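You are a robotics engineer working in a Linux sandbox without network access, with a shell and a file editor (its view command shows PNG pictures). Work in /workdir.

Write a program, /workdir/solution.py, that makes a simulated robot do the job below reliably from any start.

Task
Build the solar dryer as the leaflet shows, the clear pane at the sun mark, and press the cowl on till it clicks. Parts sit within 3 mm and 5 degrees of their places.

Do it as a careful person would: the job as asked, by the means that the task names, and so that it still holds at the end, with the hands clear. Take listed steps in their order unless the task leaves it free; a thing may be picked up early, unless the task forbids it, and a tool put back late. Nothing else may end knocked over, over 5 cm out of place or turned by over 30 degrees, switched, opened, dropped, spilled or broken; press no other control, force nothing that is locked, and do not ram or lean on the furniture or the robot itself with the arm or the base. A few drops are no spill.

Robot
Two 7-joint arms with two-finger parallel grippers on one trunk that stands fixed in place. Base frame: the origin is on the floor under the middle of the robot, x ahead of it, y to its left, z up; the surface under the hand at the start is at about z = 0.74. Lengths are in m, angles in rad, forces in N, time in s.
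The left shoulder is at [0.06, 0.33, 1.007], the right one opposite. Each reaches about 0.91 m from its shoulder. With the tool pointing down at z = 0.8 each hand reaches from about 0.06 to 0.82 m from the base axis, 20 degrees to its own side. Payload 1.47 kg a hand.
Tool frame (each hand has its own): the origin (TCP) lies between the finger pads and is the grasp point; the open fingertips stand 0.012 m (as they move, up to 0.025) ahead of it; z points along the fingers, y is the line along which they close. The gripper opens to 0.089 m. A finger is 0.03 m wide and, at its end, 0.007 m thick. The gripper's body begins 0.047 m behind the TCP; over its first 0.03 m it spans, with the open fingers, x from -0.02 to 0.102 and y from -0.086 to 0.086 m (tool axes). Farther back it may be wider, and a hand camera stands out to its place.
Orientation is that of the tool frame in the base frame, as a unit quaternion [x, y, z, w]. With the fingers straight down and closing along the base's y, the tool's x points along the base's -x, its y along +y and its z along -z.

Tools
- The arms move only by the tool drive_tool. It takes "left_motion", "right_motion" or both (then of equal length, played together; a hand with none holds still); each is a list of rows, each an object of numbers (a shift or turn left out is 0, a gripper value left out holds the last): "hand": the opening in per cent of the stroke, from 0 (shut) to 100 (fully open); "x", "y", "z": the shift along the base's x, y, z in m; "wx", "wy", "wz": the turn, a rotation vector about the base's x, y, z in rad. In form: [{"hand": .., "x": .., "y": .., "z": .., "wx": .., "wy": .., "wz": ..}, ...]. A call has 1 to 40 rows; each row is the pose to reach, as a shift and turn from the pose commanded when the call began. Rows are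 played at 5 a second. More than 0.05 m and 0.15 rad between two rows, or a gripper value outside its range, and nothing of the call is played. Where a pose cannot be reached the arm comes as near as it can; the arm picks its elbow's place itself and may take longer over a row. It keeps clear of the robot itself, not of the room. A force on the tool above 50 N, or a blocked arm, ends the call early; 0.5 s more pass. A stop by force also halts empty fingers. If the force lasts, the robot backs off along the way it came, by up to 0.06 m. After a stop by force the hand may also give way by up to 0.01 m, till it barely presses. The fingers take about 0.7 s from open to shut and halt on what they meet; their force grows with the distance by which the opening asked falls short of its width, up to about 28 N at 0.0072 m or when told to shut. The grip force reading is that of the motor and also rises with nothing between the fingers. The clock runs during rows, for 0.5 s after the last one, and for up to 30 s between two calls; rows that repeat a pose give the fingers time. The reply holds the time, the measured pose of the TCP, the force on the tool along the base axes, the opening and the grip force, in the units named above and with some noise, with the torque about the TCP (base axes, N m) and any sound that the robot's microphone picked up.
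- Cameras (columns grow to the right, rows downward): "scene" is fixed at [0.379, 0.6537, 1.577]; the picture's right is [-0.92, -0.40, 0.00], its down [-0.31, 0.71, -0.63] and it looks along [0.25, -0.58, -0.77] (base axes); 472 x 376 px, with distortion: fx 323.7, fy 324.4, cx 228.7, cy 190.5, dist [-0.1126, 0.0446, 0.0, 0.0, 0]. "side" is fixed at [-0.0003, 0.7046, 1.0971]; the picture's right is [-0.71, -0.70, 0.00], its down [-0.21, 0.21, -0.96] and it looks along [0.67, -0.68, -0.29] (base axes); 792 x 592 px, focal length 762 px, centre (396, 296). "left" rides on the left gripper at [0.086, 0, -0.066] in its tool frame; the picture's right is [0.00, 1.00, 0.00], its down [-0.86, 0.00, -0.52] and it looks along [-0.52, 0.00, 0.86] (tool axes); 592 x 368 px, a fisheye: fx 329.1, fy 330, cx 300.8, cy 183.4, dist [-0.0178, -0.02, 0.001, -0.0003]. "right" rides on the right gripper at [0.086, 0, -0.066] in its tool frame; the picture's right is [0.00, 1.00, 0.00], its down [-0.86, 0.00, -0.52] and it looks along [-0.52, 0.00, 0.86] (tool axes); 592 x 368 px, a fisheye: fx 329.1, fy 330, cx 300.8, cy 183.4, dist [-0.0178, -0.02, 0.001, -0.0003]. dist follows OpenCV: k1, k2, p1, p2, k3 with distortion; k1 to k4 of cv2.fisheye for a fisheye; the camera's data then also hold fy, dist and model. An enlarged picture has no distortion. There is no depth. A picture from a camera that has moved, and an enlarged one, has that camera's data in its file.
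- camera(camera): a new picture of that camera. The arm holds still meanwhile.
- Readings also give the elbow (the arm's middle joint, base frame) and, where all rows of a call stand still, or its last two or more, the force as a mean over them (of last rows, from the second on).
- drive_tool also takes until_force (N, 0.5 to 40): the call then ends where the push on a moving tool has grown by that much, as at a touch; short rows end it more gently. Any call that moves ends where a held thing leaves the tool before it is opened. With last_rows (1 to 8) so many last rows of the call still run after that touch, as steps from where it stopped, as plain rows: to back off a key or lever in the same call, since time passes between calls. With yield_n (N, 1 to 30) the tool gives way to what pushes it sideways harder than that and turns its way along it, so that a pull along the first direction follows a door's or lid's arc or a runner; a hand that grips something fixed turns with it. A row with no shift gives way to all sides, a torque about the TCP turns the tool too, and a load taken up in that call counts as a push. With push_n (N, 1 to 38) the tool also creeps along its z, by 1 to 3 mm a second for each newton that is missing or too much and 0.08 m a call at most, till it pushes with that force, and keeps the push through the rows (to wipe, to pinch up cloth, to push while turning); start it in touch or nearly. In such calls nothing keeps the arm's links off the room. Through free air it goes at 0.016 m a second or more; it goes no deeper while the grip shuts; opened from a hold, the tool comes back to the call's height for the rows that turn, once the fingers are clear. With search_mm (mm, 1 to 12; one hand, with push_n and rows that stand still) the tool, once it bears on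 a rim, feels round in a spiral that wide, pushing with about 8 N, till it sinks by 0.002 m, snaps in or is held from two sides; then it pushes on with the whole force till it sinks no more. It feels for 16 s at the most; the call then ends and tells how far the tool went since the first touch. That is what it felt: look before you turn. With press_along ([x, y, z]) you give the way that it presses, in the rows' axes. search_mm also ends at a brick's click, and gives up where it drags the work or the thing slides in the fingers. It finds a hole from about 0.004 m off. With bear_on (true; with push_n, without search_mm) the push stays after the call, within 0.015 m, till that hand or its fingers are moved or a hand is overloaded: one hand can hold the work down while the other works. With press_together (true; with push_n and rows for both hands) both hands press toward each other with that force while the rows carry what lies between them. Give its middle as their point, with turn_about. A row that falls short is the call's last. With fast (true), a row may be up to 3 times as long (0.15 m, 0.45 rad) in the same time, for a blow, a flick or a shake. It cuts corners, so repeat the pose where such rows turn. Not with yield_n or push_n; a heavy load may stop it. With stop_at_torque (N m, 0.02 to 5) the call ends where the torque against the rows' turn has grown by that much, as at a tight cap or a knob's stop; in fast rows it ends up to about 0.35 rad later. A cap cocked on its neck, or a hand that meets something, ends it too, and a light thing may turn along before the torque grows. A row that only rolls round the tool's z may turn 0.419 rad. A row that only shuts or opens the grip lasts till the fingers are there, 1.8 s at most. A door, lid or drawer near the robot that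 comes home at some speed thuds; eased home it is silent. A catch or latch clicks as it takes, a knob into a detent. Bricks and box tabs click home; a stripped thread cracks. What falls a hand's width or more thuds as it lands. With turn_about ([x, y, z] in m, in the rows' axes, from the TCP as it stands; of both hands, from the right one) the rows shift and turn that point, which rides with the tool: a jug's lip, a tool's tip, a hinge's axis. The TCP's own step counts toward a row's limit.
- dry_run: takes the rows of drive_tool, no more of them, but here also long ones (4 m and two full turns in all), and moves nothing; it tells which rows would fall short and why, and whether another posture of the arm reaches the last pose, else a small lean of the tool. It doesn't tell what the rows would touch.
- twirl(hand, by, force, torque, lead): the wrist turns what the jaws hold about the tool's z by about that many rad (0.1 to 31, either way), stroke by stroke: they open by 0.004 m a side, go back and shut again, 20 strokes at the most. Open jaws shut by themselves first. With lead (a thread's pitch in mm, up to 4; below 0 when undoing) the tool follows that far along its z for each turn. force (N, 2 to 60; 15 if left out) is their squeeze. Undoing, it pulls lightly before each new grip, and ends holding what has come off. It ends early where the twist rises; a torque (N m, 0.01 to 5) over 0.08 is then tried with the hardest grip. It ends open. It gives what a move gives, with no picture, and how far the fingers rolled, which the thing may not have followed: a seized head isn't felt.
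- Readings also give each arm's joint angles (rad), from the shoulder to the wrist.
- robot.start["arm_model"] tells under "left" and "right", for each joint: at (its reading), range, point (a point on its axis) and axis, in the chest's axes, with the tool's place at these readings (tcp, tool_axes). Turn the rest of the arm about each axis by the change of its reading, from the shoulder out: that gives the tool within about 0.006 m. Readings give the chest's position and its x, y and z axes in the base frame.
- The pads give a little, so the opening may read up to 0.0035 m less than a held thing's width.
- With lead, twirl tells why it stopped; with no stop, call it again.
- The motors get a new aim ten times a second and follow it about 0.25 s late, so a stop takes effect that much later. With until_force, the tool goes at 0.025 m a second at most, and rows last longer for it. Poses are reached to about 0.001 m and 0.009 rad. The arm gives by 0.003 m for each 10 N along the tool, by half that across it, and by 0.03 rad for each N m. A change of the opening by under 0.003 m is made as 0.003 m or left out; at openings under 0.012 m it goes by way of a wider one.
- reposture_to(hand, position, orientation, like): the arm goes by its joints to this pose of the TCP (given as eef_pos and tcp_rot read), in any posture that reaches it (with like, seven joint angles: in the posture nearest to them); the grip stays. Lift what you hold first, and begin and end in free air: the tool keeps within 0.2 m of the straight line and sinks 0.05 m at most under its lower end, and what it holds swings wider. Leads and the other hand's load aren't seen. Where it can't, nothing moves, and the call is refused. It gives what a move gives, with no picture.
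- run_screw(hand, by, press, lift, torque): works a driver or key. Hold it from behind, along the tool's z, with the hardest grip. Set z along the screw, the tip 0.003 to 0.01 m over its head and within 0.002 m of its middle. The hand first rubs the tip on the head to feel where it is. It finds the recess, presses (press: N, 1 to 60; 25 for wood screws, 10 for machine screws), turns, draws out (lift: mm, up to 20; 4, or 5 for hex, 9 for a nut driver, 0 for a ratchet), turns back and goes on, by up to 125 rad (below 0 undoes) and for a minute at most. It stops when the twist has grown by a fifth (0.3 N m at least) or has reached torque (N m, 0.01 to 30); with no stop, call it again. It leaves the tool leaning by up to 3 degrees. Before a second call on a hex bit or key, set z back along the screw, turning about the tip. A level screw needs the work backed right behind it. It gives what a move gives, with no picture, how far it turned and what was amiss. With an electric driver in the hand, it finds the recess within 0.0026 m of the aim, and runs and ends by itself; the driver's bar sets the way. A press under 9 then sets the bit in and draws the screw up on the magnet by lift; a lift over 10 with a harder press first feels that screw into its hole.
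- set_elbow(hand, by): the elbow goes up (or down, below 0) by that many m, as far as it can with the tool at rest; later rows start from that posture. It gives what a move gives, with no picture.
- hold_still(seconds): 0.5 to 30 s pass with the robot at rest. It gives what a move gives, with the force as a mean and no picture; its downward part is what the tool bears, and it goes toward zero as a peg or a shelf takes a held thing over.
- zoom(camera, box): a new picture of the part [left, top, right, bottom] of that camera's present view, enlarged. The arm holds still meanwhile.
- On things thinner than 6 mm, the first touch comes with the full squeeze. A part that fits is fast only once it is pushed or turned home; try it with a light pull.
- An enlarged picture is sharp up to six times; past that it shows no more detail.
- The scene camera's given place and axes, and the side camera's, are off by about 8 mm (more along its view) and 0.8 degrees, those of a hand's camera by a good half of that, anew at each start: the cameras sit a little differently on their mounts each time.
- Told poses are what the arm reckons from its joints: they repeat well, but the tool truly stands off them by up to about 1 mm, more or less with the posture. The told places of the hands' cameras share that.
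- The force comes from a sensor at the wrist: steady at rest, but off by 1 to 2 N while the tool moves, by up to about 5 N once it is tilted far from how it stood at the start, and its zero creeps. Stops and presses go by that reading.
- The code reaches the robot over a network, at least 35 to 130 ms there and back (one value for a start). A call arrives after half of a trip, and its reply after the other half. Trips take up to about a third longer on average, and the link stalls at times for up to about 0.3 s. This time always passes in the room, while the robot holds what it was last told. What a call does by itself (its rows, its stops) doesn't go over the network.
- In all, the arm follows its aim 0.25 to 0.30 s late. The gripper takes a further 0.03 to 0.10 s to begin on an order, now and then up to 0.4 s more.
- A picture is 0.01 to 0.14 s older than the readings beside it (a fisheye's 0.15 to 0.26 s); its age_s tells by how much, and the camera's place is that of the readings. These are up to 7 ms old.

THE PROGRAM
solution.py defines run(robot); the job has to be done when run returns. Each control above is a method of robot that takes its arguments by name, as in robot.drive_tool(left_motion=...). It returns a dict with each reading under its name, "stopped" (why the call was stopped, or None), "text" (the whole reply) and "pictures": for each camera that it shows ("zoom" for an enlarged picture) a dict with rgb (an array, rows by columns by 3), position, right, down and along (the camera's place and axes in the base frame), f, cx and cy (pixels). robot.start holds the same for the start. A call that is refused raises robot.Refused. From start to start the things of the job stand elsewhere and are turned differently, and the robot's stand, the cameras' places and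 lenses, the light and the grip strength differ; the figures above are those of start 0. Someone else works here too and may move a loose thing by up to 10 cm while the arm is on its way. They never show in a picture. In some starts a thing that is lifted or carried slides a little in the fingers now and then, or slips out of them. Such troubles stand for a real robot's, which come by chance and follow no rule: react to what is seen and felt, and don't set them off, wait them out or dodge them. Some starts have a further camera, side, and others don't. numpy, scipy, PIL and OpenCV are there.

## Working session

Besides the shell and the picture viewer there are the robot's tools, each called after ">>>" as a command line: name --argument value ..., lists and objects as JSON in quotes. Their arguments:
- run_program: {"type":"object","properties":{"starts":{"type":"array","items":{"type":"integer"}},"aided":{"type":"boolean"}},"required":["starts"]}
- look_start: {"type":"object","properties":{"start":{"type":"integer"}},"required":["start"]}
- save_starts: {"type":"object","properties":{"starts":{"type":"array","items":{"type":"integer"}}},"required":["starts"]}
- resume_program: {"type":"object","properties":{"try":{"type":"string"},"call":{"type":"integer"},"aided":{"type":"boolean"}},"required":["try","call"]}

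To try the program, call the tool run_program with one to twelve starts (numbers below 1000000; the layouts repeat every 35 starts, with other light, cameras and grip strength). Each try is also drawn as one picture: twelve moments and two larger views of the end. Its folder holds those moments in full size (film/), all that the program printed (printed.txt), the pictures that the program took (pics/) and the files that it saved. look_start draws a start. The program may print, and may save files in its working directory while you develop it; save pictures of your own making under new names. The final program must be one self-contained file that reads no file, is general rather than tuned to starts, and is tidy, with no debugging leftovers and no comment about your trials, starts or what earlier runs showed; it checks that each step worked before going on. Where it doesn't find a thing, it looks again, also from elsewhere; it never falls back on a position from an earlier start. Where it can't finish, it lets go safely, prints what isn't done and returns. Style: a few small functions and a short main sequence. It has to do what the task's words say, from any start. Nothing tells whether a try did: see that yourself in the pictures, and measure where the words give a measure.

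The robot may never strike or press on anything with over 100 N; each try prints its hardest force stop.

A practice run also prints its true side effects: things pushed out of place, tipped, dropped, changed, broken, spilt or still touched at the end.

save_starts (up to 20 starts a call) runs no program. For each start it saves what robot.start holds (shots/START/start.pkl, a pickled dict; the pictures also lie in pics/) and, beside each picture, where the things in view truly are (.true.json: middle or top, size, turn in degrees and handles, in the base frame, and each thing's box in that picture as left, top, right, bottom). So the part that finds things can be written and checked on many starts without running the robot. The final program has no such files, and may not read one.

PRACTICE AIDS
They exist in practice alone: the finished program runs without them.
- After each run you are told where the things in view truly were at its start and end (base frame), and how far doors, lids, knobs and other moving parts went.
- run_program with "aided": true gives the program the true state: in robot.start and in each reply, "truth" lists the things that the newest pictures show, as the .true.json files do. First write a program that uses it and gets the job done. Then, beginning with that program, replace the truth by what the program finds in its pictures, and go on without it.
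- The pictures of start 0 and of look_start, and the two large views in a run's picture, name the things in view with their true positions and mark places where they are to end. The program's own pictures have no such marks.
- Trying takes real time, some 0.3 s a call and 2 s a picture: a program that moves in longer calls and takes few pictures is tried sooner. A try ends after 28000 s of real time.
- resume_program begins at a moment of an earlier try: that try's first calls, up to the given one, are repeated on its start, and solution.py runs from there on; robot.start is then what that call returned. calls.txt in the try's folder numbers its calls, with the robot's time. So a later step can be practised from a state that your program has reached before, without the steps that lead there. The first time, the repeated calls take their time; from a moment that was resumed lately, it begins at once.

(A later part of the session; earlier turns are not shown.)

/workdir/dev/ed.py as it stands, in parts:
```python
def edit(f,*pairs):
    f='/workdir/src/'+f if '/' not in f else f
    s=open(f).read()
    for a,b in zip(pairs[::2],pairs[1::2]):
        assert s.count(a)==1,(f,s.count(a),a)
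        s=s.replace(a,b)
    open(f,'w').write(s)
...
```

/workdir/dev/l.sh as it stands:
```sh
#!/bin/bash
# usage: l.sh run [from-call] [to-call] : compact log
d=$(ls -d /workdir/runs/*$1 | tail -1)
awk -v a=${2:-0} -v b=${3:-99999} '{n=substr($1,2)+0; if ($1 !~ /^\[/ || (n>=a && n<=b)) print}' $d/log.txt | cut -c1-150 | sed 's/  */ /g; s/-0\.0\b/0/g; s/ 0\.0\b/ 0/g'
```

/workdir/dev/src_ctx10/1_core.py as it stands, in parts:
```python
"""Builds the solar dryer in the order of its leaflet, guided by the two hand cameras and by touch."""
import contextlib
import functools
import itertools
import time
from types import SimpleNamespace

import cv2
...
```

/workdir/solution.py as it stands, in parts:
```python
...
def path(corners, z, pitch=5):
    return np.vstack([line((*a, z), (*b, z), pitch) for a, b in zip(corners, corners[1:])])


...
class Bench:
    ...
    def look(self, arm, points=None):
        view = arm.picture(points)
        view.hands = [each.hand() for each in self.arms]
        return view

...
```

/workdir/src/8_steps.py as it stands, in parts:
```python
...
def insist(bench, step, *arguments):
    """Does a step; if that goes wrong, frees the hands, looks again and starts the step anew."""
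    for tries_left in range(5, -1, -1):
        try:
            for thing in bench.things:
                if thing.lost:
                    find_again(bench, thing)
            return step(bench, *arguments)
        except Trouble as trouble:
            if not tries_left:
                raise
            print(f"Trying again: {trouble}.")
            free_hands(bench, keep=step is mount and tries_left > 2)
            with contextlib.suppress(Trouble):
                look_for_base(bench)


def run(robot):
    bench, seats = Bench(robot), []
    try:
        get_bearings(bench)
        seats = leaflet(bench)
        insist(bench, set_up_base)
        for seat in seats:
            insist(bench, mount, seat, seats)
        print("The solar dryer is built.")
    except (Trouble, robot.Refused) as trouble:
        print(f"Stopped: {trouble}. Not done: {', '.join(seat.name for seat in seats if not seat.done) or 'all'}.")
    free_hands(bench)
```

>>> run_program --starts '[114,115,116,117,118,119,120,121]' --aided true

```text
start 114: the program ran to its end; ended at 1191 s after 675 calls; force stops 0; side effects: none; picture: runs/032_start114/film.png
truly, at the start (base frame, m): dryer base middle [0.692, -0.139, 0.753], turned -94.0 degrees; heat stone middle [0.417, 0.207, 0.751], turned -1.0 degrees; grooved post middle [0.469, 0.277, 0.829], turned -83.0 degrees; grooved post middle [0.524, 0.284, 0.829], turned 97.0 degrees; grooved post middle [0.578, 0.29, 0.829], turned 7.0 degrees; grooved post middle [0.633, 0.297, 0.829], turned -83.0 degrees; runner wall middle [0.669, 0.187, 0.813], turned -180.0 degrees; runner wall middle [0.67, 0.016, 0.813], turned 0.0 degrees; black panel middle [0.67, 0.124, 0.814], turned 0.0 degrees; clear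 pane middle [0.67, 0.076, 0.814], turned 0.0 degrees; drying sieve middle [0.455, -0.011, 0.749], turned -94.0 degrees; drying sieve middle [0.502, -0.272, 0.749], turned -88.0 degrees; dryer roof middle [0.683, -0.42, 0.753], turned 91.0 degrees; chimney pipe middle [0.574, -0.606, 0.775], turned 141.0 degrees; stem thermometer middle [0.539, -0.398, 0.761], turned 63.0 degrees; chimney cowl middle [0.445, -0.603, 0.76], turned 136.0 degrees
truly, at the end (base frame, m): dryer base middle [0.491, -0.106, 0.753], turned -90.0 degrees; heat stone middle [0.491, -0.106, 0.773], turned 90.0 degrees; grooved post middle [0.427, -0.021, 0.831], turned -90.0 degrees; grooved post middle [0.425, -0.191, 0.831], turned 0.0 degrees; grooved post middle [0.557, -0.021, 0.831], turned 180.0 degrees; grooved post middle [0.556, -0.191, 0.831], turned 90.0 degrees; runner wall middle [0.491, -0.181, 0.83], turned 180.0 degrees; runner wall middle [0.492, -0.032, 0.83], turned 0.0 degrees; black panel middle [0.557, -0.107, 0.83], turned -90.0 degrees; clear pane middle [0.427, -0.106, 0.83], turned -91.0 degrees; drying sieve middle [0.491, -0.107, 0.859], turned -90.0 degrees; drying sieve middle [0.491, -0.107, 0.815], turned -91.0 degrees; dryer roof middle [0.491, -0.105, 0.915], turned -90.0 degrees; chimney pipe middle [0.492, -0.106, 0.944], turned 150.0 degrees; stem thermometer middle [0.462, -0.166, 0.901], turned -90.0 degrees; chimney cowl middle [0.492, -0.106, 0.989], turned 145.0 degrees
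[384] Trying again: the sieve was not gripped.
[673] The solar dryer is built.

start 115: the program ran to its end; ended at 1093 s after 617 calls; force stops 0; side effects: none; picture: runs/032_start115/film.png
truly, at the start (base frame, m): dryer base middle [0.422, -0.055, 0.753], turned 84.0 degrees; heat stone middle [0.426, 0.466, 0.751], turned 26.0 degrees; grooved post middle [0.483, 0.366, 0.829], turned -85.0 degrees; grooved post middle [0.538, 0.371, 0.829], turned 95.0 degrees; grooved post middle [0.593, 0.375, 0.829], turned 5.0 degrees; grooved post middle [0.648, 0.379, 0.829], turned -85.0 degrees; runner wall middle [0.534, 0.284, 0.813], turned -175.0 degrees; runner wall middle [0.548, 0.114, 0.813], turned 5.0 degrees; black panel middle [0.539, 0.221, 0.814], turned 5.0 degrees; clear pane middle [0.543, 0.174, 0.814], turned 5.0 degrees; drying sieve middle [0.362, 0.183, 0.749], turned -81.0 degrees; drying sieve middle [0.357, -0.293, 0.749], turned -96.0 degrees; dryer roof middle [0.557, -0.314, 0.753], turned -88.0 degrees; chimney pipe middle [0.564, -0.511, 0.775], turned 3.0 degrees; stem thermometer middle [0.46, -0.516, 0.761], turned -26.0 degrees; chimney cowl middle [0.719, -0.415, 0.76], turned -115.0 degrees
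truly, at the end (base frame, m): dryer base middle [0.429, -0.046, 0.753], turned -90.0 degrees; heat stone middle [0.429, -0.046, 0.773], turned -90.0 degrees; grooved post middle [0.494, -0.131, 0.831], turned 89.0 degrees; grooved post middle [0.494, 0.039, 0.831], turned -180.0 degrees; grooved post middle [0.364, 0.04, 0.831], turned -90.0 degrees; grooved post middle [0.364, -0.13, 0.831], turned 0.0 degrees; runner wall middle [0.429, -0.12, 0.83], turned 180.0 degrees; runner wall middle [0.429, 0.029, 0.83], turned 0.0 degrees; black panel middle [0.494, -0.046, 0.83], turned -90.0 degrees; clear pane middle [0.364, -0.045, 0.83], turned -90.0 degrees; drying sieve middle [0.43, -0.046, 0.815], turned -90.0 degrees; drying sieve middle [0.43, -0.046, 0.859], turned 90.0 degrees; dryer roof middle [0.429, -0.045, 0.915], turned -90.0 degrees; chimney pipe middle [0.43, -0.045, 0.944], turned -6.0 degrees; stem thermometer middle [0.399, -0.105, 0.901], turned -90.0 degrees; chimney cowl middle [0.43, -0.045, 0.989], turned -125.0 degrees
[456] Trying again: the roof was not gripped.
[615] The solar dryer is built.

start 116: the program ran to its end; ended at 1338 s after 750 calls; force stops 0; side effects: none; picture: runs/032_start116/film.png
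truly, at the start (base frame, m): dryer base middle [0.629, -0.104, 0.753], turned -97.0 degrees; heat stone middle [0.431, 0.411, 0.751], turned 122.0 degrees; grooved post middle [0.514, 0.314, 0.829], turned -89.0 degrees; grooved post middle [0.569, 0.314, 0.829], turned 91.0 degrees; grooved post middle [0.624, 0.315, 0.829], turned 1.0 degrees; grooved post middle [0.679, 0.315, 0.829], turned -89.0 degrees; runner wall middle [0.621, 0.233, 0.813], turned 173.0 degrees; runner wall middle [0.599, 0.063, 0.813], turned -7.0 degrees; black panel middle [0.613, 0.17, 0.814], turned -7.0 degrees; clear pane middle [0.607, 0.122, 0.814], turned -7.0 degrees; drying sieve middle [0.424, 0.002, 0.749], turned 166.0 degrees; drying sieve middle [0.415, -0.179, 0.749], turned -72.0 degrees; dryer roof middle [0.638, -0.386, 0.753], turned -92.0 degrees; chimney pipe middle [0.745, -0.567, 0.775], turned 166.0 degrees; stem thermometer middle [0.536, -0.423, 0.765], turned 111.0 degrees; chimney cowl middle [0.459, -0.556, 0.76], turned -25.0 degrees
truly, at the end (base frame, m): dryer base middle [0.506, -0.09, 0.753], turned -90.0 degrees; heat stone middle [0.507, -0.09, 0.773], turned 90.0 degrees; grooved post middle [0.441, -0.005, 0.831], turned -90.0 degrees; grooved post middle [0.441, -0.175, 0.831], turned 0.0 degrees; grooved post middle [0.571, -0.175, 0.831], turned 90.0 degrees; grooved post middle [0.571, -0.006, 0.831], turned -180.0 degrees; runner wall middle [0.507, -0.165, 0.83], turned -180.0 degrees; runner wall middle [0.506, -0.015, 0.83], turned 0.0 degrees; black panel middle [0.571, -0.09, 0.83], turned -90.0 degrees; clear pane middle [0.441, -0.09, 0.83], turned -90.0 degrees; drying sieve middle [0.506, -0.091, 0.859], turned 90.0 degrees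; drying sieve middle [0.506, -0.089, 0.815], turned -90.0 degrees; dryer roof middle [0.506, -0.089, 0.915], turned -90.0 degrees; chimney pipe middle [0.507, -0.089, 0.944], turned -112.0 degrees; stem thermometer middle [0.476, -0.149, 0.901], turned -92.0 degrees; chimney cowl middle [0.507, -0.089, 0.989], turned -35.0 degrees
[550] Trying again: the pipe slipped out.
[747] The solar dryer is built.

start 117: the program ran to its end; ended at 1030 s after 599 calls; force stops 0; side effects: none; picture: runs/032_start117/film.png
truly, at the start (base frame, m): dryer base middle [0.645, 0.0, 0.753], turned -90.0 degrees; heat stone middle [0.425, 0.275, 0.751], turned 54.0 degrees; grooved post middle [0.552, 0.4, 0.829], turned -90.0 degrees; grooved post middle [0.608, 0.4, 0.829], turned 90.0 degrees; grooved post middle [0.662, 0.4, 0.829], turned 0.0 degrees; grooved post middle [0.717, 0.4, 0.829], turned -90.0 degrees; runner wall middle [0.56, 0.322, 0.813], turned -166.0 degrees; runner wall middle [0.601, 0.155, 0.813], turned 14.0 degrees; black panel middle [0.575, 0.26, 0.814], turned 14.0 degrees; clear pane middle [0.586, 0.214, 0.814], turned 14.0 degrees; drying sieve middle [0.639, 0.514, 0.749], turned -174.0 degrees; drying sieve middle [0.464, -0.249, 0.749], turned -87.0 degrees; dryer roof middle [0.668, -0.27, 0.753], turned -91.0 degrees; chimney pipe middle [0.788, -0.426, 0.775], turned 17.0 degrees; stem thermometer middle [0.506, -0.458, 0.761], turned 155.0 degrees; chimney cowl middle [0.65, -0.537, 0.76], turned 31.0 degrees
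truly, at the end (base frame, m): dryer base middle [0.551, -0.017, 0.753], turned -90.0 degrees; heat stone middle [0.551, -0.017, 0.773], turned 89.0 degrees; grooved post middle [0.486, 0.068, 0.831], turned -91.0 degrees; grooved post middle [0.486, -0.101, 0.831], turned 1.0 degrees; grooved post middle [0.616, 0.068, 0.831], turned 179.0 degrees; grooved post middle [0.616, -0.102, 0.831], turned 90.0 degrees; runner wall middle [0.551, -0.092, 0.83], turned 180.0 degrees; runner wall middle [0.551, 0.058, 0.83], turned 0.0 degrees; black panel middle [0.616, -0.018, 0.83], turned -90.0 degrees; clear pane middle [0.486, -0.017, 0.83], turned -90.0 degrees; drying sieve middle [0.552, -0.017, 0.859], turned -90.0 degrees; drying sieve middle [0.551, -0.017, 0.815], turned -91.0 degrees; dryer roof middle [0.552, -0.017, 0.915], turned -90.0 degrees; chimney pipe middle [0.552, -0.017, 0.944], turned 27.0 degrees; stem thermometer middle [0.522, -0.078, 0.901], turned -90.0 degrees; chimney cowl middle [0.552, -0.017, 0.989], turned 41.0 degrees
[597] The solar dryer is built.

start 118: the program ran to its end; ended at 1121 s after 642 calls; force stops 0; side effects: none; picture: runs/032_start118/film.png
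truly, at the start (base frame, m): dryer base middle [0.617, -0.005, 0.753], turned -90.0 degrees; heat stone middle [0.497, 0.296, 0.751], turned -59.0 degrees; grooved post middle [0.577, 0.442, 0.829], turned -91.0 degrees; grooved post middle [0.632, 0.441, 0.829], turned 89.0 degrees; grooved post middle [0.687, 0.44, 0.829], turned -1.0 degrees; grooved post middle [0.742, 0.438, 0.829], turned -91.0 degrees; runner wall middle [0.626, 0.325, 0.813], turned -166.0 degrees; runner wall middle [0.668, 0.159, 0.813], turned 14.0 degrees; black panel middle [0.641, 0.263, 0.814], turned 14.0 degrees; clear pane middle [0.653, 0.217, 0.814], turned 14.0 degrees; drying sieve middle [0.418, 0.129, 0.749], turned -104.0 degrees; drying sieve middle [0.414, -0.086, 0.749], turned 125.0 degrees; dryer roof middle [0.651, -0.267, 0.753], turned -90.0 degrees; chimney pipe middle [0.685, -0.472, 0.775], turned -15.0 degrees; stem thermometer middle [0.591, -0.491, 0.761], turned -48.0 degrees; chimney cowl middle [0.481, -0.479, 0.76], turned -136.0 degrees
truly, at the end (base frame, m): dryer base middle [0.505, -0.015, 0.753], turned -90.0 degrees; heat stone middle [0.505, -0.015, 0.773], turned -90.0 degrees; grooved post middle [0.44, -0.1, 0.831], turned 0.0 degrees; grooved post middle [0.571, 0.07, 0.831], turned 180.0 degrees; grooved post middle [0.57, -0.1, 0.831], turned 90.0 degrees; grooved post middle [0.441, 0.07, 0.831], turned -90.0 degrees; runner wall middle [0.504, -0.09, 0.83], turned 180.0 degrees; runner wall middle [0.506, 0.059, 0.83], turned 0.0 degrees; black panel middle [0.57, -0.016, 0.83], turned -90.0 degrees; clear pane middle [0.44, -0.015, 0.83], turned -91.0 degrees; drying sieve middle [0.505, -0.016, 0.859], turned 90.0 degrees; drying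 sieve middle [0.505, -0.016, 0.815], turned -90.0 degrees; dryer roof middle [0.506, -0.014, 0.915], turned -91.0 degrees; chimney pipe middle [0.506, -0.014, 0.944], turned -6.0 degrees; stem thermometer middle [0.475, -0.074, 0.901], turned -91.0 degrees; chimney cowl middle [0.506, -0.014, 0.989], turned -127.0 degrees
[89] Trying again: the base was not gripped.
[640] The solar dryer is built.

start 119: the program ran to its end; ended at 1157 s after 616 calls; force stops 0; side effects: none; picture: runs/032_start119/film.png
truly, at the start (base frame, m): dryer base middle [0.657, -0.01, 0.753], turned -85.0 degrees; heat stone middle [0.481, 0.464, 0.751], turned 156.0 degrees; grooved post middle [0.589, 0.428, 0.829], turned -100.0 degrees; grooved post middle [0.643, 0.418, 0.829], turned 80.0 degrees; grooved post middle [0.697, 0.408, 0.829], turned -10.0 degrees; grooved post middle [0.751, 0.399, 0.829], turned -100.0 degrees; runner wall middle [0.62, 0.323, 0.813], turned -167.0 degrees; runner wall middle [0.659, 0.157, 0.813], turned 13.0 degrees; black panel middle [0.634, 0.262, 0.814], turned 13.0 degrees; clear pane middle [0.645, 0.215, 0.814], turned 13.0 degrees; drying sieve middle [0.471, 0.212, 0.749], turned -98.0 degrees; drying sieve middle [0.46, -0.236, 0.749], turned -94.0 degrees; dryer roof middle [0.66, -0.255, 0.753], turned -90.0 degrees; chimney pipe middle [0.765, -0.412, 0.775], turned -135.0 degrees; stem thermometer middle [0.918, -0.245, 0.761], turned -160.0 degrees; chimney cowl middle [0.55, -0.457, 0.76], turned 79.0 degrees
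truly, at the end (base frame, m): dryer base middle [0.55, -0.017, 0.753], turned -90.0 degrees; heat stone middle [0.55, -0.016, 0.773], turned 90.0 degrees; grooved post middle [0.485, -0.102, 0.831], turned 0.0 degrees; grooved post middle [0.485, 0.068, 0.831], turned -90.0 degrees; grooved post middle [0.615, 0.068, 0.831], turned -180.0 degrees; grooved post middle [0.616, -0.101, 0.831], turned 90.0 degrees; runner wall middle [0.55, -0.091, 0.83], turned -180.0 degrees; runner wall middle [0.551, 0.058, 0.83], turned 0.0 degrees; black panel middle [0.616, -0.017, 0.83], turned -90.0 degrees; clear pane middle [0.485, -0.017, 0.83], turned -90.0 degrees; drying sieve middle [0.551, -0.016, 0.815], turned -89.0 degrees; drying sieve middle [0.552, -0.017, 0.859], turned -90.0 degrees; dryer roof middle [0.551, -0.016, 0.915], turned -90.0 degrees; chimney pipe middle [0.551, -0.015, 0.944], turned -145.0 degrees; stem thermometer middle [0.521, -0.076, 0.901], turned -90.0 degrees; chimney cowl middle [0.551, -0.015, 0.989], turned 69.0 degrees
[614] The solar dryer is built.

start 120: the program ran to its end; ended at 1093 s after 620 calls; force stops 0; side effects: none; picture: runs/032_start120/film.png
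truly, at the start (base frame, m): dryer base middle [0.608, -0.051, 0.753], turned -88.0 degrees; heat stone middle [0.376, 0.401, 0.751], turned -155.0 degrees; grooved post middle [0.492, 0.372, 0.829], turned -73.0 degrees; grooved post middle [0.545, 0.388, 0.829], turned 107.0 degrees; grooved post middle [0.597, 0.405, 0.829], turned 17.0 degrees; grooved post middle [0.65, 0.421, 0.829], turned -73.0 degrees; runner wall middle [0.605, 0.281, 0.813], turned 170.0 degrees; runner wall middle [0.577, 0.113, 0.813], turned -10.0 degrees; black panel middle [0.595, 0.219, 0.814], turned -10.0 degrees; clear pane middle [0.587, 0.172, 0.814], turned -10.0 degrees; drying sieve middle [0.408, 0.146, 0.749], turned -4.0 degrees; drying sieve middle [0.418, -0.2, 0.749], turned -179.0 degrees; dryer roof middle [0.601, -0.297, 0.753], turned -89.0 degrees; chimney pipe middle [0.769, -0.299, 0.775], turned 47.0 degrees; stem thermometer middle [0.646, -0.473, 0.761], turned -37.0 degrees; chimney cowl middle [0.455, -0.327, 0.76], turned -52.0 degrees
truly, at the end (base frame, m): dryer base middle [0.505, -0.044, 0.753], turned -90.0 degrees; heat stone middle [0.506, -0.044, 0.773], turned 90.0 degrees; grooved post middle [0.44, 0.041, 0.831], turned -91.0 degrees; grooved post middle [0.441, -0.129, 0.831], turned 0.0 degrees; grooved post middle [0.57, 0.041, 0.831], turned -180.0 degrees; grooved post middle [0.571, -0.128, 0.831], turned 90.0 degrees; runner wall middle [0.505, -0.119, 0.83], turned -180.0 degrees; runner wall middle [0.505, 0.031, 0.83], turned 0.0 degrees; black panel middle [0.571, -0.044, 0.83], turned -90.0 degrees; clear pane middle [0.44, -0.044, 0.83], turned -90.0 degrees; drying sieve middle [0.505, -0.043, 0.815], turned 90.0 degrees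; drying sieve middle [0.506, -0.043, 0.859], turned 90.0 degrees; dryer roof middle [0.506, -0.043, 0.915], turned -90.0 degrees; chimney pipe middle [0.506, -0.043, 0.944], turned 57.0 degrees; stem thermometer middle [0.476, -0.103, 0.901], turned -90.0 degrees; chimney cowl middle [0.506, -0.043, 0.989], turned -62.0 degrees
[235] Trying again: the post has moved.
[618] The solar dryer is built.

start 121: the program ran to its end; ended at 1101 s after 634 calls; force stops 0; side effects: none; picture: runs/032_start121/film.png
truly, at the start (base frame, m): dryer base middle [0.485, -0.159, 0.753], turned -178.0 degrees; heat stone middle [0.408, 0.278, 0.751], turned -91.0 degrees; grooved post middle [0.608, 0.295, 0.829], turned -107.0 degrees; grooved post middle [0.661, 0.279, 0.829], turned 73.0 degrees; grooved post middle [0.713, 0.263, 0.829], turned -17.0 degrees; grooved post middle [0.766, 0.247, 0.829], turned -107.0 degrees; runner wall middle [0.669, 0.173, 0.813], turned 177.0 degrees; runner wall middle [0.659, 0.002, 0.813], turned -3.0 degrees; black panel middle [0.665, 0.11, 0.814], turned -3.0 degrees; clear pane middle [0.663, 0.062, 0.814], turned -3.0 degrees; drying sieve middle [0.463, 0.055, 0.749], turned -122.0 degrees; drying sieve middle [0.423, -0.356, 0.749], turned -102.0 degrees; dryer roof middle [0.61, -0.405, 0.753], turned -90.0 degrees; chimney pipe middle [0.453, -0.602, 0.775], turned 127.0 degrees; stem thermometer middle [0.372, -0.526, 0.761], turned -54.0 degrees; chimney cowl middle [0.621, -0.573, 0.76], turned 74.0 degrees
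truly, at the end (base frame, m): dryer base middle [0.46, -0.061, 0.753], turned -90.0 degrees; heat stone middle [0.46, -0.061, 0.773], turned -90.0 degrees; grooved post middle [0.525, -0.146, 0.831], turned 90.0 degrees; grooved post middle [0.525, 0.024, 0.831], turned -180.0 degrees; grooved post middle [0.395, -0.146, 0.831], turned 0.0 degrees; grooved post middle [0.395, 0.025, 0.831], turned -90.0 degrees; runner wall middle [0.46, -0.136, 0.83], turned 180.0 degrees; runner wall middle [0.46, 0.014, 0.83], turned 0.0 degrees; black panel middle [0.525, -0.061, 0.83], turned -90.0 degrees; clear pane middle [0.395, -0.06, 0.83], turned -90.0 degrees; drying sieve middle [0.461, -0.062, 0.859], turned -90.0 degrees; drying sieve middle [0.461, -0.062, 0.815], turned -90.0 degrees; dryer roof middle [0.461, -0.06, 0.915], turned -90.0 degrees; chimney pipe middle [0.461, -0.059, 0.944], turned 137.0 degrees; stem thermometer middle [0.432, -0.12, 0.901], turned -90.0 degrees; chimney cowl middle [0.461, -0.059, 0.989], turned 84.0 degrees
[631] The solar dryer is built.
```

```bash
cd /workdir && cp -r src dev/src_run032 && dev/l.sh 032_start116 0 45 | grep -i "thermo" | head; dev/l.sh 032_start116 660 750 | grep -v "plan None\|fit#.* base" | cut -c1-130 | tail -28
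```

```text
[41 60s] spot thermometer 0.14 767.8 -59.9 740.0 0 0 -2.3 moved 1068
[680 1204s] fit#467 thermometer + r 0.43 d= -0.8 -1.5 0 0 0 -0.4
[680 1204s] fit#468 thermometer + r 0.43 d= -0.1 0.7 0 0 0 0.1
[682 1210s] took, width 0.0048
[683 1211s] meet left seat True cost 0.08 494.3 -32.5 1160.7 68.0 -37.0 174.4 grip 0.2 -0.3 58.4 -180.0 -18.0 120.0
[693 1233s] fit#469.. best thermometer 0.36 d= -1.9 -7.3 4.1 0.4 -0.9 -0.2
[693 1233s] fit#470.. best thermometer 167.14 d= -0.5 -2.1 -3.4 1.5 1.4 0
[693 1233s] fit#472 thermometer rlll 0.50 d= 0 0.1 -0.3 0.7 0.1 0.4
[693 1233s] HANDED to right 0.0048
[693 1233s] plan thermometer None
[693 1233s] meet left seat True cost 0.08 513.7 -32.7 1184.5 -111.7 12.8 8.7 grip 0.2 -0.3 58.4 -180.0 -18.0 120.0
[696 1240s] REFUSED reposture_to it found no way there; nothing moved
[706 1262s] fit#473.. best thermometer 0.49 d= -1.3 9.4 -0.4 7.3 1.7 -0.8
[706 1262s] fit#474.. best thermometer 148.02 d= -0.3 1.2 0.4 1.5 0 0.2
[706 1262s] fit#476 thermometer rlll 0.51 d= 0 0 0.1 0.4 0.2 0.1
[714 1282s] HANDED to left 0.0381
[714 1282s] plan thermometer left cost 0.08 pick [ 420. 119. 1202.] hd -0 tilt 25 put [ 475. -150. 940.] hd 30
[714 1282s] way [421 119 848] [531 153 848] [568 165 848] [568 165 848] [556 125 848] [556 125 920] [545 86 920] [545 86 968] [533
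[728 1302s] lookout 7 450.7 -343.1 975.0 180.0 -79.0 80.0
[733 1308s] fit#480 roof lr 0.73 d= 0 0 0.1 -0.1 0 0
[733 1308s] fit#481.. best thermometer 0.69 d= -1.2 2.6 -0.1 6.4 3.1 0.1
[733 1308s] fit#485.. best thermometer 0.77 d= 0.1 0 0 0.1 -0.2 -0.3
[733 1308s] plan thermometer left cost 0.40 pick [ 475. -150. 982.] hd 30 tilt 18 put [ 480. -148. 940.] hd 24
[740 1322s] IN thermometer True rel goal 0.4 -0.1 -0.1 0.1 0.1 0.1 F [0.1 0.4 0.9] calls 7
[745 1326s] fit#497 thermometer lr 0.79 d= -0.2 -0.2 0 -0.4 0 -0.9
[745 1326s] fit#498 thermometer lr 0.77 d= 0.2 -0.1 -0.1 -0.1 0 -0.3
[745 1326s] SEATED thermometer True 0.2 -0.1 -0.1 -0.1 0 -2.3
[747 1332s] !! The solar dryer is built.
[750 1338s] END
```

>>> run_program --starts '[122,123,124,140,141,142,143,144]' --aided true

```text
start 122: the program ran to its end; ended at 1138 s after 612 calls; force stops 0; side effects: none; picture: runs/033_start122/film.png
truly, at the start (base frame, m): dryer base middle [0.705, -0.007, 0.753], turned -92.0 degrees; heat stone middle [0.475, 0.389, 0.751], turned -157.0 degrees; grooved post middle [0.59, 0.45, 0.829], turned -94.0 degrees; grooved post middle [0.645, 0.446, 0.829], turned 86.0 degrees; grooved post middle [0.7, 0.443, 0.829], turned -4.0 degrees; grooved post middle [0.754, 0.439, 0.829], turned -94.0 degrees; runner wall middle [0.766, 0.326, 0.813], turned 167.0 degrees; runner wall middle [0.728, 0.159, 0.813], turned -13.0 degrees; black panel middle [0.752, 0.264, 0.814], turned -13.0 degrees; clear pane middle [0.741, 0.217, 0.814], turned -13.0 degrees; drying sieve middle [0.547, 0.244, 0.749], turned -151.0 degrees; drying sieve middle [0.503, -0.203, 0.749], turned -98.0 degrees; dryer roof middle [0.706, -0.263, 0.753], turned -86.0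 degrees; chimney pipe middle [0.611, -0.504, 0.775], turned -68.0 degrees; stem thermometer middle [0.88, -0.381, 0.761], turned 33.0 degrees; chimney cowl middle [0.714, -0.483, 0.76], turned -112.0 degrees
truly, at the end (base frame, m): dryer base middle [0.581, -0.001, 0.753], turned -90.0 degrees; heat stone middle [0.581, -0.001, 0.773], turned 90.0 degrees; grooved post middle [0.646, 0.084, 0.831], turned -180.0 degrees; grooved post middle [0.645, -0.086, 0.831], turned 90.0 degrees; grooved post middle [0.515, -0.086, 0.831], turned 1.0 degrees; grooved post middle [0.516, 0.084, 0.831], turned -90.0 degrees; runner wall middle [0.58, -0.076, 0.83], turned 180.0 degrees; runner wall middle [0.58, 0.074, 0.83], turned 0.0 degrees; black panel middle [0.645, -0.001, 0.83], turned -90.0 degrees; clear pane middle [0.516, -0.001, 0.83], turned -90.0 degrees; drying sieve middle [0.581, -0.001, 0.859], turned -90.0 degrees; drying sieve middle [0.581, -0.001, 0.815], turned -90.0 degrees; dryer roof middle [0.579, 0.0, 0.915], turned -90.0 degrees; chimney pipe middle [0.58, 0.001, 0.944], turned -59.0 degrees; stem thermometer middle [0.549, -0.059, 0.901], turned -90.0 degrees; chimney cowl middle [0.58, 0.001, 0.989], turned -103.0 degrees
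[568] Trying again: the thermometer does not sit right.
[609] The solar dryer is built.

start 123: the program ran to its end; ended at 1217 s after 687 calls; force stops 0; side effects: none; picture: runs/033_start123/film.png
truly, at the start (base frame, m): dryer base middle [0.689, -0.058, 0.753], turned -80.0 degrees; heat stone middle [0.489, 0.307, 0.751], turned -31.0 degrees; grooved post middle [0.635, 0.357, 0.829], turned -87.0 degrees; grooved post middle [0.69, 0.36, 0.829], turned 93.0 degrees; grooved post middle [0.745, 0.362, 0.829], turned 3.0 degrees; grooved post middle [0.8, 0.365, 0.829], turned -87.0 degrees; runner wall middle [0.658, 0.291, 0.813], turned 177.0 degrees; runner wall middle [0.65, 0.12, 0.813], turned -3.0 degrees; black panel middle [0.655, 0.228, 0.814], turned -3.0 degrees; clear pane middle [0.653, 0.18, 0.814], turned -3.0 degrees; drying sieve middle [0.467, 0.111, 0.749], turned -101.0 degrees; drying sieve middle [0.492, -0.199, 0.749], turned -75.0 degrees; dryer roof middle [0.707, -0.371, 0.753], turned 12.0 degrees; chimney pipe middle [0.721, -0.567, 0.775], turned -90.0 degrees; stem thermometer middle [0.456, -0.325, 0.761], turned 171.0 degrees; chimney cowl middle [0.481, -0.549, 0.76], turned -127.0 degrees
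truly, at the end (base frame, m): dryer base middle [0.55, -0.03, 0.753], turned -90.0 degrees; heat stone middle [0.55, -0.03, 0.773], turned -90.0 degrees; grooved post middle [0.616, -0.115, 0.831], turned 90.0 degrees; grooved post middle [0.615, 0.055, 0.831], turned -179.0 degrees; grooved post middle [0.486, -0.115, 0.831], turned 0.0 degrees; grooved post middle [0.484, 0.054, 0.831], turned -90.0 degrees; runner wall middle [0.55, -0.105, 0.83], turned -180.0 degrees; runner wall middle [0.549, 0.044, 0.83], turned 0.0 degrees; black panel middle [0.616, -0.03, 0.83], turned -90.0 degrees; clear pane middle [0.484, -0.031, 0.83], turned -90.0 degrees; drying sieve middle [0.55, -0.031, 0.859], turned -90.0 degrees; drying sieve middle [0.551, -0.03, 0.815], turned -90.0 degrees; dryer roof middle [0.55, -0.03, 0.915], turned -89.0 degrees; chimney pipe middle [0.551, -0.03, 0.944], turned -99.0 degrees; stem thermometer middle [0.521, -0.09, 0.901], turned -89.0 degrees; chimney cowl middle [0.551, -0.03, 0.989], turned -136.0 degrees
[71] Trying again: the sieve was not gripped.
[685] The solar dryer is built.

start 124: the program ran to its end; ended at 1132 s after 620 calls; force stops 0; side effects: none; picture: runs/033_start124/film.png
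truly, at the start (base frame, m): dryer base middle [0.663, 0.004, 0.753], turned -88.0 degrees; heat stone middle [0.598, 0.511, 0.751], turned 172.0 degrees; grooved post middle [0.583, 0.409, 0.829], turned -95.0 degrees; grooved post middle [0.638, 0.404, 0.829], turned 85.0 degrees; grooved post middle [0.693, 0.399, 0.829], turned -5.0 degrees; grooved post middle [0.747, 0.394, 0.829], turned -95.0 degrees; runner wall middle [0.705, 0.331, 0.813], turned 175.0 degrees; runner wall middle [0.689, 0.16, 0.813], turned -5.0 degrees; black panel middle [0.699, 0.268, 0.814], turned -5.0 degrees; clear pane middle [0.695, 0.22, 0.814], turned -5.0 degrees; drying sieve middle [0.488, 0.06, 0.749], turned 96.0 degrees; drying sieve middle [0.522, -0.208, 0.749], turned -99.0 degrees; dryer roof middle [0.726, -0.242, 0.753], turned -88.0 degrees; chimney pipe middle [0.674, -0.459, 0.775], turned 95.0 degrees; stem thermometer middle [0.472, -0.335, 0.761], turned -51.0 degrees; chimney cowl middle [0.824, -0.465, 0.76], turned 60.0 degrees
truly, at the end (base frame, m): dryer base middle [0.565, 0.002, 0.753], turned -90.0 degrees; heat stone middle [0.565, 0.002, 0.773], turned 90.0 degrees; grooved post middle [0.63, 0.087, 0.831], turned 179.0 degrees; grooved post middle [0.631, -0.083, 0.831], turned 91.0 degrees; grooved post middle [0.5, -0.084, 0.831], turned 0.0 degrees; grooved post middle [0.5, 0.086, 0.831], turned -90.0 degrees; runner wall middle [0.565, -0.074, 0.83], turned -180.0 degrees; runner wall middle [0.566, 0.076, 0.83], turned 0.0 degrees; black panel middle [0.63, 0.001, 0.83], turned -90.0 degrees; clear pane middle [0.5, 0.001, 0.83], turned -90.0 degrees; drying sieve middle [0.566, 0.002, 0.859], turned 90.0 degrees; drying sieve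 middle [0.564, 0.002, 0.815], turned -90.0 degrees; dryer roof middle [0.566, 0.001, 0.915], turned -90.0 degrees; chimney pipe middle [0.567, 0.001, 0.944], turned 85.0 degrees; stem thermometer middle [0.536, -0.058, 0.901], turned -90.0 degrees; chimney cowl middle [0.567, 0.001, 0.989], turned 71.0 degrees
[618] The solar dryer is built.

start 140: the program ran to its end; ended at 1204 s after 643 calls; force stops 0; side effects: none; picture: runs/033_start140/film.png
truly, at the start (base frame, m): dryer base middle [0.681, -0.062, 0.753], turned -177.0 degrees; heat stone middle [0.455, 0.397, 0.751], turned -112.0 degrees; grooved post middle [0.543, 0.394, 0.829], turned -88.0 degrees; grooved post middle [0.598, 0.396, 0.829], turned 92.0 degrees; grooved post middle [0.653, 0.398, 0.829], turned 2.0 degrees; grooved post middle [0.708, 0.4, 0.829], turned -88.0 degrees; runner wall middle [0.655, 0.247, 0.813], turned -177.0 degrees; runner wall middle [0.664, 0.076, 0.813], turned 3.0 degrees; black panel middle [0.659, 0.184, 0.814], turned 3.0 degrees; clear pane middle [0.661, 0.136, 0.814], turned 3.0 degrees; drying sieve middle [0.469, 0.186, 0.749], turned 23.0 degrees; drying sieve middle [0.466, -0.124, 0.749], turned 10.0 degrees; dryer roof middle [0.658, -0.311, 0.753], turned -91.0 degrees; chimney pipe middle [0.853, -0.438, 0.775], turned 78.0 degrees; stem thermometer middle [0.757, -0.523, 0.761], turned -146.0 degrees; chimney cowl middle [0.59, -0.512, 0.76], turned 6.0 degrees
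truly, at the end (base frame, m): dryer base middle [0.49, -0.061, 0.753], turned -90.0 degrees; heat stone middle [0.49, -0.061, 0.773], turned 90.0 degrees; grooved post middle [0.426, 0.024, 0.831], turned -91.0 degrees; grooved post middle [0.556, 0.023, 0.831], turned -179.0 degrees; grooved post middle [0.555, -0.146, 0.831], turned 90.0 degrees; grooved post middle [0.425, -0.146, 0.831], turned 0.0 degrees; runner wall middle [0.49, -0.136, 0.83], turned 180.0 degrees; runner wall middle [0.491, 0.013, 0.83], turned 0.0 degrees; black panel middle [0.555, -0.061, 0.83], turned -91.0 degrees; clear pane middle [0.426, -0.061, 0.83], turned -90.0 degrees; drying sieve middle [0.491, -0.061, 0.815], turned 90.0 degrees; drying sieve middle [0.491, -0.061, 0.859], turned -90.0 degrees; dryer roof middle [0.491, -0.061, 0.915], turned -90.0 degrees; chimney pipe middle [0.492, -0.061, 0.944], turned 66.0 degrees; stem thermometer middle [0.462, -0.121, 0.901], turned -92.0 degrees; chimney cowl middle [0.492, -0.061, 0.989], turned 18.0 degrees
[77] Trying again: the base was not gripped.
[542] Trying again: the cowl slipped out.
[641] The solar dryer is built.

start 141: the program ran to its end; ended at 1005 s after 558 calls; force stops 0; side effects: none; picture: runs/033_start141/film.png
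truly, at the start (base frame, m): dryer base middle [0.549, -0.058, 0.753], turned -91.0 degrees; heat stone middle [0.666, 0.394, 0.751], turned -37.0 degrees; grooved post middle [0.392, 0.348, 0.829], turned -91.0 degrees; grooved post middle [0.447, 0.347, 0.829], turned 89.0 degrees; grooved post middle [0.502, 0.346, 0.829], turned -1.0 degrees; grooved post middle [0.557, 0.345, 0.829], turned -91.0 degrees; runner wall middle [0.627, 0.276, 0.813], turned 175.0 degrees; runner wall middle [0.613, 0.105, 0.813], turned -5.0 degrees; black panel middle [0.622, 0.213, 0.814], turned -5.0 degrees; clear pane middle [0.618, 0.165, 0.814], turned -5.0 degrees; drying sieve middle [0.422, 0.21, 0.749], turned -156.0 degrees; drying sieve middle [0.359, -0.271, 0.749], turned 62.0 degrees; dryer roof middle [0.576, -0.313, 0.753], turned -91.0 degrees; chimney pipe middle [0.374, -0.502, 0.775], turned 73.0 degrees; stem thermometer middle [0.576, -0.478, 0.761], turned -90.0 degrees; chimney cowl middle [0.75, -0.384, 0.76], turned 124.0 degrees
truly, at the end (base frame, m): dryer base middle [0.549, -0.058, 0.753], turned -91.0 degrees; heat stone middle [0.55, -0.058, 0.773], turned -91.0 degrees; grooved post middle [0.486, 0.028, 0.831], turned -91.0 degrees; grooved post middle [0.484, -0.143, 0.831], turned -1.0 degrees; grooved post middle [0.616, 0.026, 0.831], turned 180.0 degrees; grooved post middle [0.613, -0.144, 0.831], turned 89.0 degrees; runner wall middle [0.549, -0.133, 0.83], turned 179.0 degrees; runner wall middle [0.55, 0.017, 0.83], turned -1.0 degrees; black panel middle [0.615, -0.06, 0.83], turned -91.0 degrees; clear pane middle [0.485, -0.058, 0.83], turned -90.0 degrees; drying sieve middle [0.55, -0.057, 0.859], turned -91.0 degrees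; drying sieve middle [0.55, -0.058, 0.815], turned 89.0 degrees; dryer roof middle [0.549, -0.057, 0.915], turned -91.0 degrees; chimney pipe middle [0.55, -0.057, 0.944], turned 82.0 degrees; stem thermometer middle [0.519, -0.117, 0.901], turned -91.0 degrees; chimney cowl middle [0.55, -0.057, 0.989], turned 133.0 degrees
[556] The solar dryer is built.

start 142: the program ran to its end; ended at 1043 s after 584 calls; force stops 0; side effects: none; picture: runs/033_start142/film.png
truly, at the start (base frame, m): dryer base middle [0.629, -0.103, 0.753], turned -82.0 degrees; heat stone middle [0.751, 0.387, 0.751], turned -95.0 degrees; grooved post middle [0.502, 0.3, 0.829], turned -90.0 degrees; grooved post middle [0.558, 0.3, 0.829], turned 90.0 degrees; grooved post middle [0.612, 0.3, 0.829], turned 0.0 degrees; grooved post middle [0.667, 0.3, 0.829], turned -90.0 degrees; runner wall middle [0.632, 0.23, 0.813], turned -168.0 degrees; runner wall middle [0.669, 0.063, 0.813], turned 12.0 degrees; black panel middle [0.646, 0.168, 0.814], turned 12.0 degrees; clear pane middle [0.656, 0.121, 0.814], turned 12.0 degrees; drying sieve middle [0.445, 0.147, 0.749], turned -75.0 degrees; drying sieve middle [0.414, -0.309, 0.749], turned -76.0 degrees; dryer roof middle [0.61, -0.356, 0.753], turned -87.0 degrees; chimney pipe middle [0.455, -0.537, 0.775], turned 65.0 degrees; stem thermometer middle [0.879, -0.461, 0.761], turned 160.0 degrees; chimney cowl middle [0.328, -0.509, 0.76], turned 40.0 degrees
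truly, at the end (base frame, m): dryer base middle [0.505, -0.09, 0.753], turned -100.0 degrees; heat stone middle [0.505, -0.091, 0.773], turned -100.0 degrees; grooved post middle [0.583, -0.018, 0.831], turned 170.0 degrees; grooved post middle [0.455, 0.004, 0.831], turned -100.0 degrees; grooved post middle [0.426, -0.163, 0.831], turned -11.0 degrees; grooved post middle [0.555, -0.185, 0.831], turned 80.0 degrees; runner wall middle [0.492, -0.164, 0.83], turned 170.0 degrees; runner wall middle [0.517, -0.017, 0.83], turned -10.0 degrees; black panel middle [0.569, -0.101, 0.83], turned -100.0 degrees; clear pane middle [0.441, -0.079, 0.83], turned 80.0 degrees; drying sieve middle [0.506, -0.091, 0.815], turned -100.0 degrees; drying sieve middle [0.506, -0.09, 0.859], turned -100.0 degrees; dryer roof middle [0.506, -0.09, 0.915], turned -99.0 degrees; chimney pipe middle [0.506, -0.09, 0.944], turned 67.0 degrees; stem thermometer middle [0.467, -0.144, 0.901], turned -100.0 degrees; chimney cowl middle [0.506, -0.09, 0.989], turned 41.0 degrees
[582] The solar dryer is built.

start 143: the program ran to its end; ended at 1139 s after 660 calls; force stops 0; side effects: none; picture: runs/033_start143/film.png
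truly, at the start (base frame, m): dryer base middle [0.565, 0.015, 0.753], turned 2.0 degrees; heat stone middle [0.446, 0.465, 0.751], turned -83.0 degrees; grooved post middle [0.621, 0.392, 0.829], turned -83.0 degrees; grooved post middle [0.675, 0.398, 0.829], turned 97.0 degrees; grooved post middle [0.73, 0.405, 0.829], turned 7.0 degrees; grooved post middle [0.785, 0.411, 0.829], turned -83.0 degrees; runner wall middle [0.672, 0.316, 0.813], turned -175.0 degrees; runner wall middle [0.688, 0.146, 0.813], turned 5.0 degrees; black panel middle [0.678, 0.254, 0.814], turned 5.0 degrees; clear pane middle [0.682, 0.206, 0.814], turned 5.0 degrees; drying sieve middle [0.491, 0.219, 0.749], turned -70.0 degrees; drying sieve middle [0.455, -0.186, 0.749], turned 84.0 degrees; dryer roof middle [0.644, -0.226, 0.753], turned -97.0 degrees; chimney pipe middle [0.816, -0.499, 0.775], turned 62.0 degrees; stem thermometer middle [0.578, -0.389, 0.761], turned 179.0 degrees; chimney cowl middle [0.656, -0.438, 0.76], turned -3.0 degrees
truly, at the end (base frame, m): dryer base middle [0.49, 0.031, 0.753], turned -90.0 degrees; heat stone middle [0.49, 0.031, 0.773], turned -90.0 degrees; grooved post middle [0.425, -0.055, 0.831], turned 0.0 degrees; grooved post middle [0.554, 0.116, 0.831], turned -180.0 degrees; grooved post middle [0.555, -0.054, 0.831], turned 90.0 degrees; grooved post middle [0.425, 0.115, 0.831], turned -90.0 degrees; runner wall middle [0.49, -0.044, 0.83], turned -180.0 degrees; runner wall middle [0.489, 0.106, 0.83], turned 0.0 degrees; black panel middle [0.555, 0.031, 0.83], turned -90.0 degrees; clear pane middle [0.426, 0.03, 0.83], turned -90.0 degrees; drying sieve middle [0.49, 0.031, 0.815], turned -90.0 degrees; drying sieve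 middle [0.49, 0.03, 0.859], turned 91.0 degrees; dryer roof middle [0.49, 0.03, 0.915], turned -90.0 degrees; chimney pipe middle [0.49, 0.03, 0.944], turned 73.0 degrees; stem thermometer middle [0.461, -0.03, 0.901], turned -90.0 degrees; chimney cowl middle [0.49, 0.03, 0.989], turned -12.0 degrees
[69] Trying again: the sieve was not gripped.
[658] The solar dryer is built.

start 144: the program ran to its end; ended at 1007 s after 569 calls; force stops 0; side effects: none; picture: runs/033_start144/film.png
truly, at the start (base frame, m): dryer base middle [0.557, -0.001, 0.753], turned -85.0 degrees; heat stone middle [0.52, 0.364, 0.751], turned -85.0 degrees; grooved post middle [0.607, 0.43, 0.829], turned -78.0 degrees; grooved post middle [0.66, 0.441, 0.829], turned 102.0 degrees; grooved post middle [0.714, 0.453, 0.829], turned 12.0 degrees; grooved post middle [0.768, 0.465, 0.829], turned -78.0 degrees; runner wall middle [0.73, 0.335, 0.813], turned 173.0 degrees; runner wall middle [0.711, 0.165, 0.813], turned -7.0 degrees; black panel middle [0.723, 0.273, 0.814], turned -7.0 degrees; clear pane middle [0.718, 0.225, 0.814], turned -7.0 degrees; drying sieve middle [0.461, 0.213, 0.749], turned 90.0 degrees; drying sieve middle [0.493, -0.218, 0.749], turned -93.0 degrees; dryer roof middle [0.675, -0.247, 0.753], turned -89.0 degrees; chimney pipe middle [0.834, -0.426, 0.775], turned 96.0 degrees; stem thermometer middle [0.654, -0.416, 0.761], turned 68.0 degrees; chimney cowl middle [0.741, -0.506, 0.76], turned -67.0 degrees
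truly, at the end (base frame, m): dryer base middle [0.557, -0.001, 0.753], turned -85.0 degrees; heat stone middle [0.557, -0.001, 0.773], turned -85.0 degrees; grooved post middle [0.614, 0.089, 0.831], turned -175.0 degrees; grooved post middle [0.63, -0.079, 0.831], turned 95.0 degrees; grooved post middle [0.5, -0.091, 0.831], turned 5.0 degrees; grooved post middle [0.484, 0.078, 0.831], turned -85.0 degrees; runner wall middle [0.564, -0.075, 0.83], turned -175.0 degrees; runner wall middle [0.55, 0.074, 0.83], turned 5.0 degrees; black panel middle [0.622, 0.005, 0.83], turned -85.0 degrees; clear pane middle [0.492, -0.006, 0.83], turned -85.0 degrees; drying sieve middle [0.557, -0.001, 0.815], turned 95.0 degrees; drying sieve middle [0.558, -0.002, 0.859], turned -85.0 degrees; dryer roof middle [0.557, 0.0, 0.915], turned -85.0 degrees; chimney pipe middle [0.557, -0.001, 0.944], turned 91.0 degrees; stem thermometer middle [0.532, -0.062, 0.901], turned -85.0 degrees; chimney cowl middle [0.557, -0.001, 0.989], turned -72.0 degrees
[567] The solar dryer is built.
```

```bash
cd /workdir && python - <<'E'
import sys; sys.path.insert(0,'dev')
from ed import *
edit('1_core.py','''"""Builds the solar dryer in the order of its leaflet, guided by the two hand cameras and by touch."""
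''','''"""Builds the solar dryer in the order of its leaflet, guided by the two hand cameras and by touch.

The parts are found by their colours and measured by fitting their edges to enlarged pictures. Each one is gripped,
carried low to its seat, measured there by both cameras, felt in, and checked. A step that goes wrong is started
anew after a fresh look. The main sequence is `run`, at the end.
"""
''')
edit('8_steps.py','''        except Trouble as trouble:
            if not tries_left:''','''        except (Trouble, ValueError) as trouble:
            if not tries_left:''',
'''    except (Trouble, robot.Refused) as trouble:''','''    except (Trouble, ValueError, robot.Refused) as trouble:''')
E
dev/build.sh final; grep -n "truth\|open(\|pickle\|log(\|_S\.\|aided\|start [0-9]\|TODO" solution.py | head; grep -n "print(" solution.py; grep -n "#" solution.py | cut -c1-130; awk 'length>120' solution.py | wc -l; cp solution.py dev/solution_v1.py
```

```text
2241 solution.py
538:        logs = np.log(view.sample(uv[None])[0] + 4)
565:    logs = np.log(cv2.GaussianBlur(view.image, (0, 0), 0.7) + 4)
623:                total += np.log(sum(layer[i:i + rows, j:j + columns] for i, j in cells + self.RIM) / len(cells) + 0.02)
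1090:            logs, count = logs + seen * np.log(fits + 0.1), count + seen
2224:            print(f"Trying again: {trouble}.")
2238:        print("The solar dryer is built.")
2240:        print(f"Stopped: {trouble}. Not done: {', '.join(seat.name for seat in seats if not seat.done) or 'all'}.")
30:# ---------------------------------------------------------------- poses (4 x 4 matrices)
110:# ---------------------------------------------------------------- pictures
151:# ---------------------------------------------------------------- shapes (given in mm, kept in m)
421:# ---------------------------------------------------------------- fitting a shape to the edges in pictures
557:# ---------------------------------------------------------------- searching by colour
664:# ---------------------------------------------------------------- arms
863:# ---------------------------------------------------------------- what is where
1056:# ---------------------------------------------------------------- finding a part that may lie in any way
1230:# ---------------------------------------------------------------- choosing grips and ways
1590:# ---------------------------------------------------------------- taking and carrying
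1862:# ---------------------------------------------------------------- the base
1941:# ---------------------------------------------------------------- fitting parts
2159:# ---------------------------------------------------------------- the job
0
```

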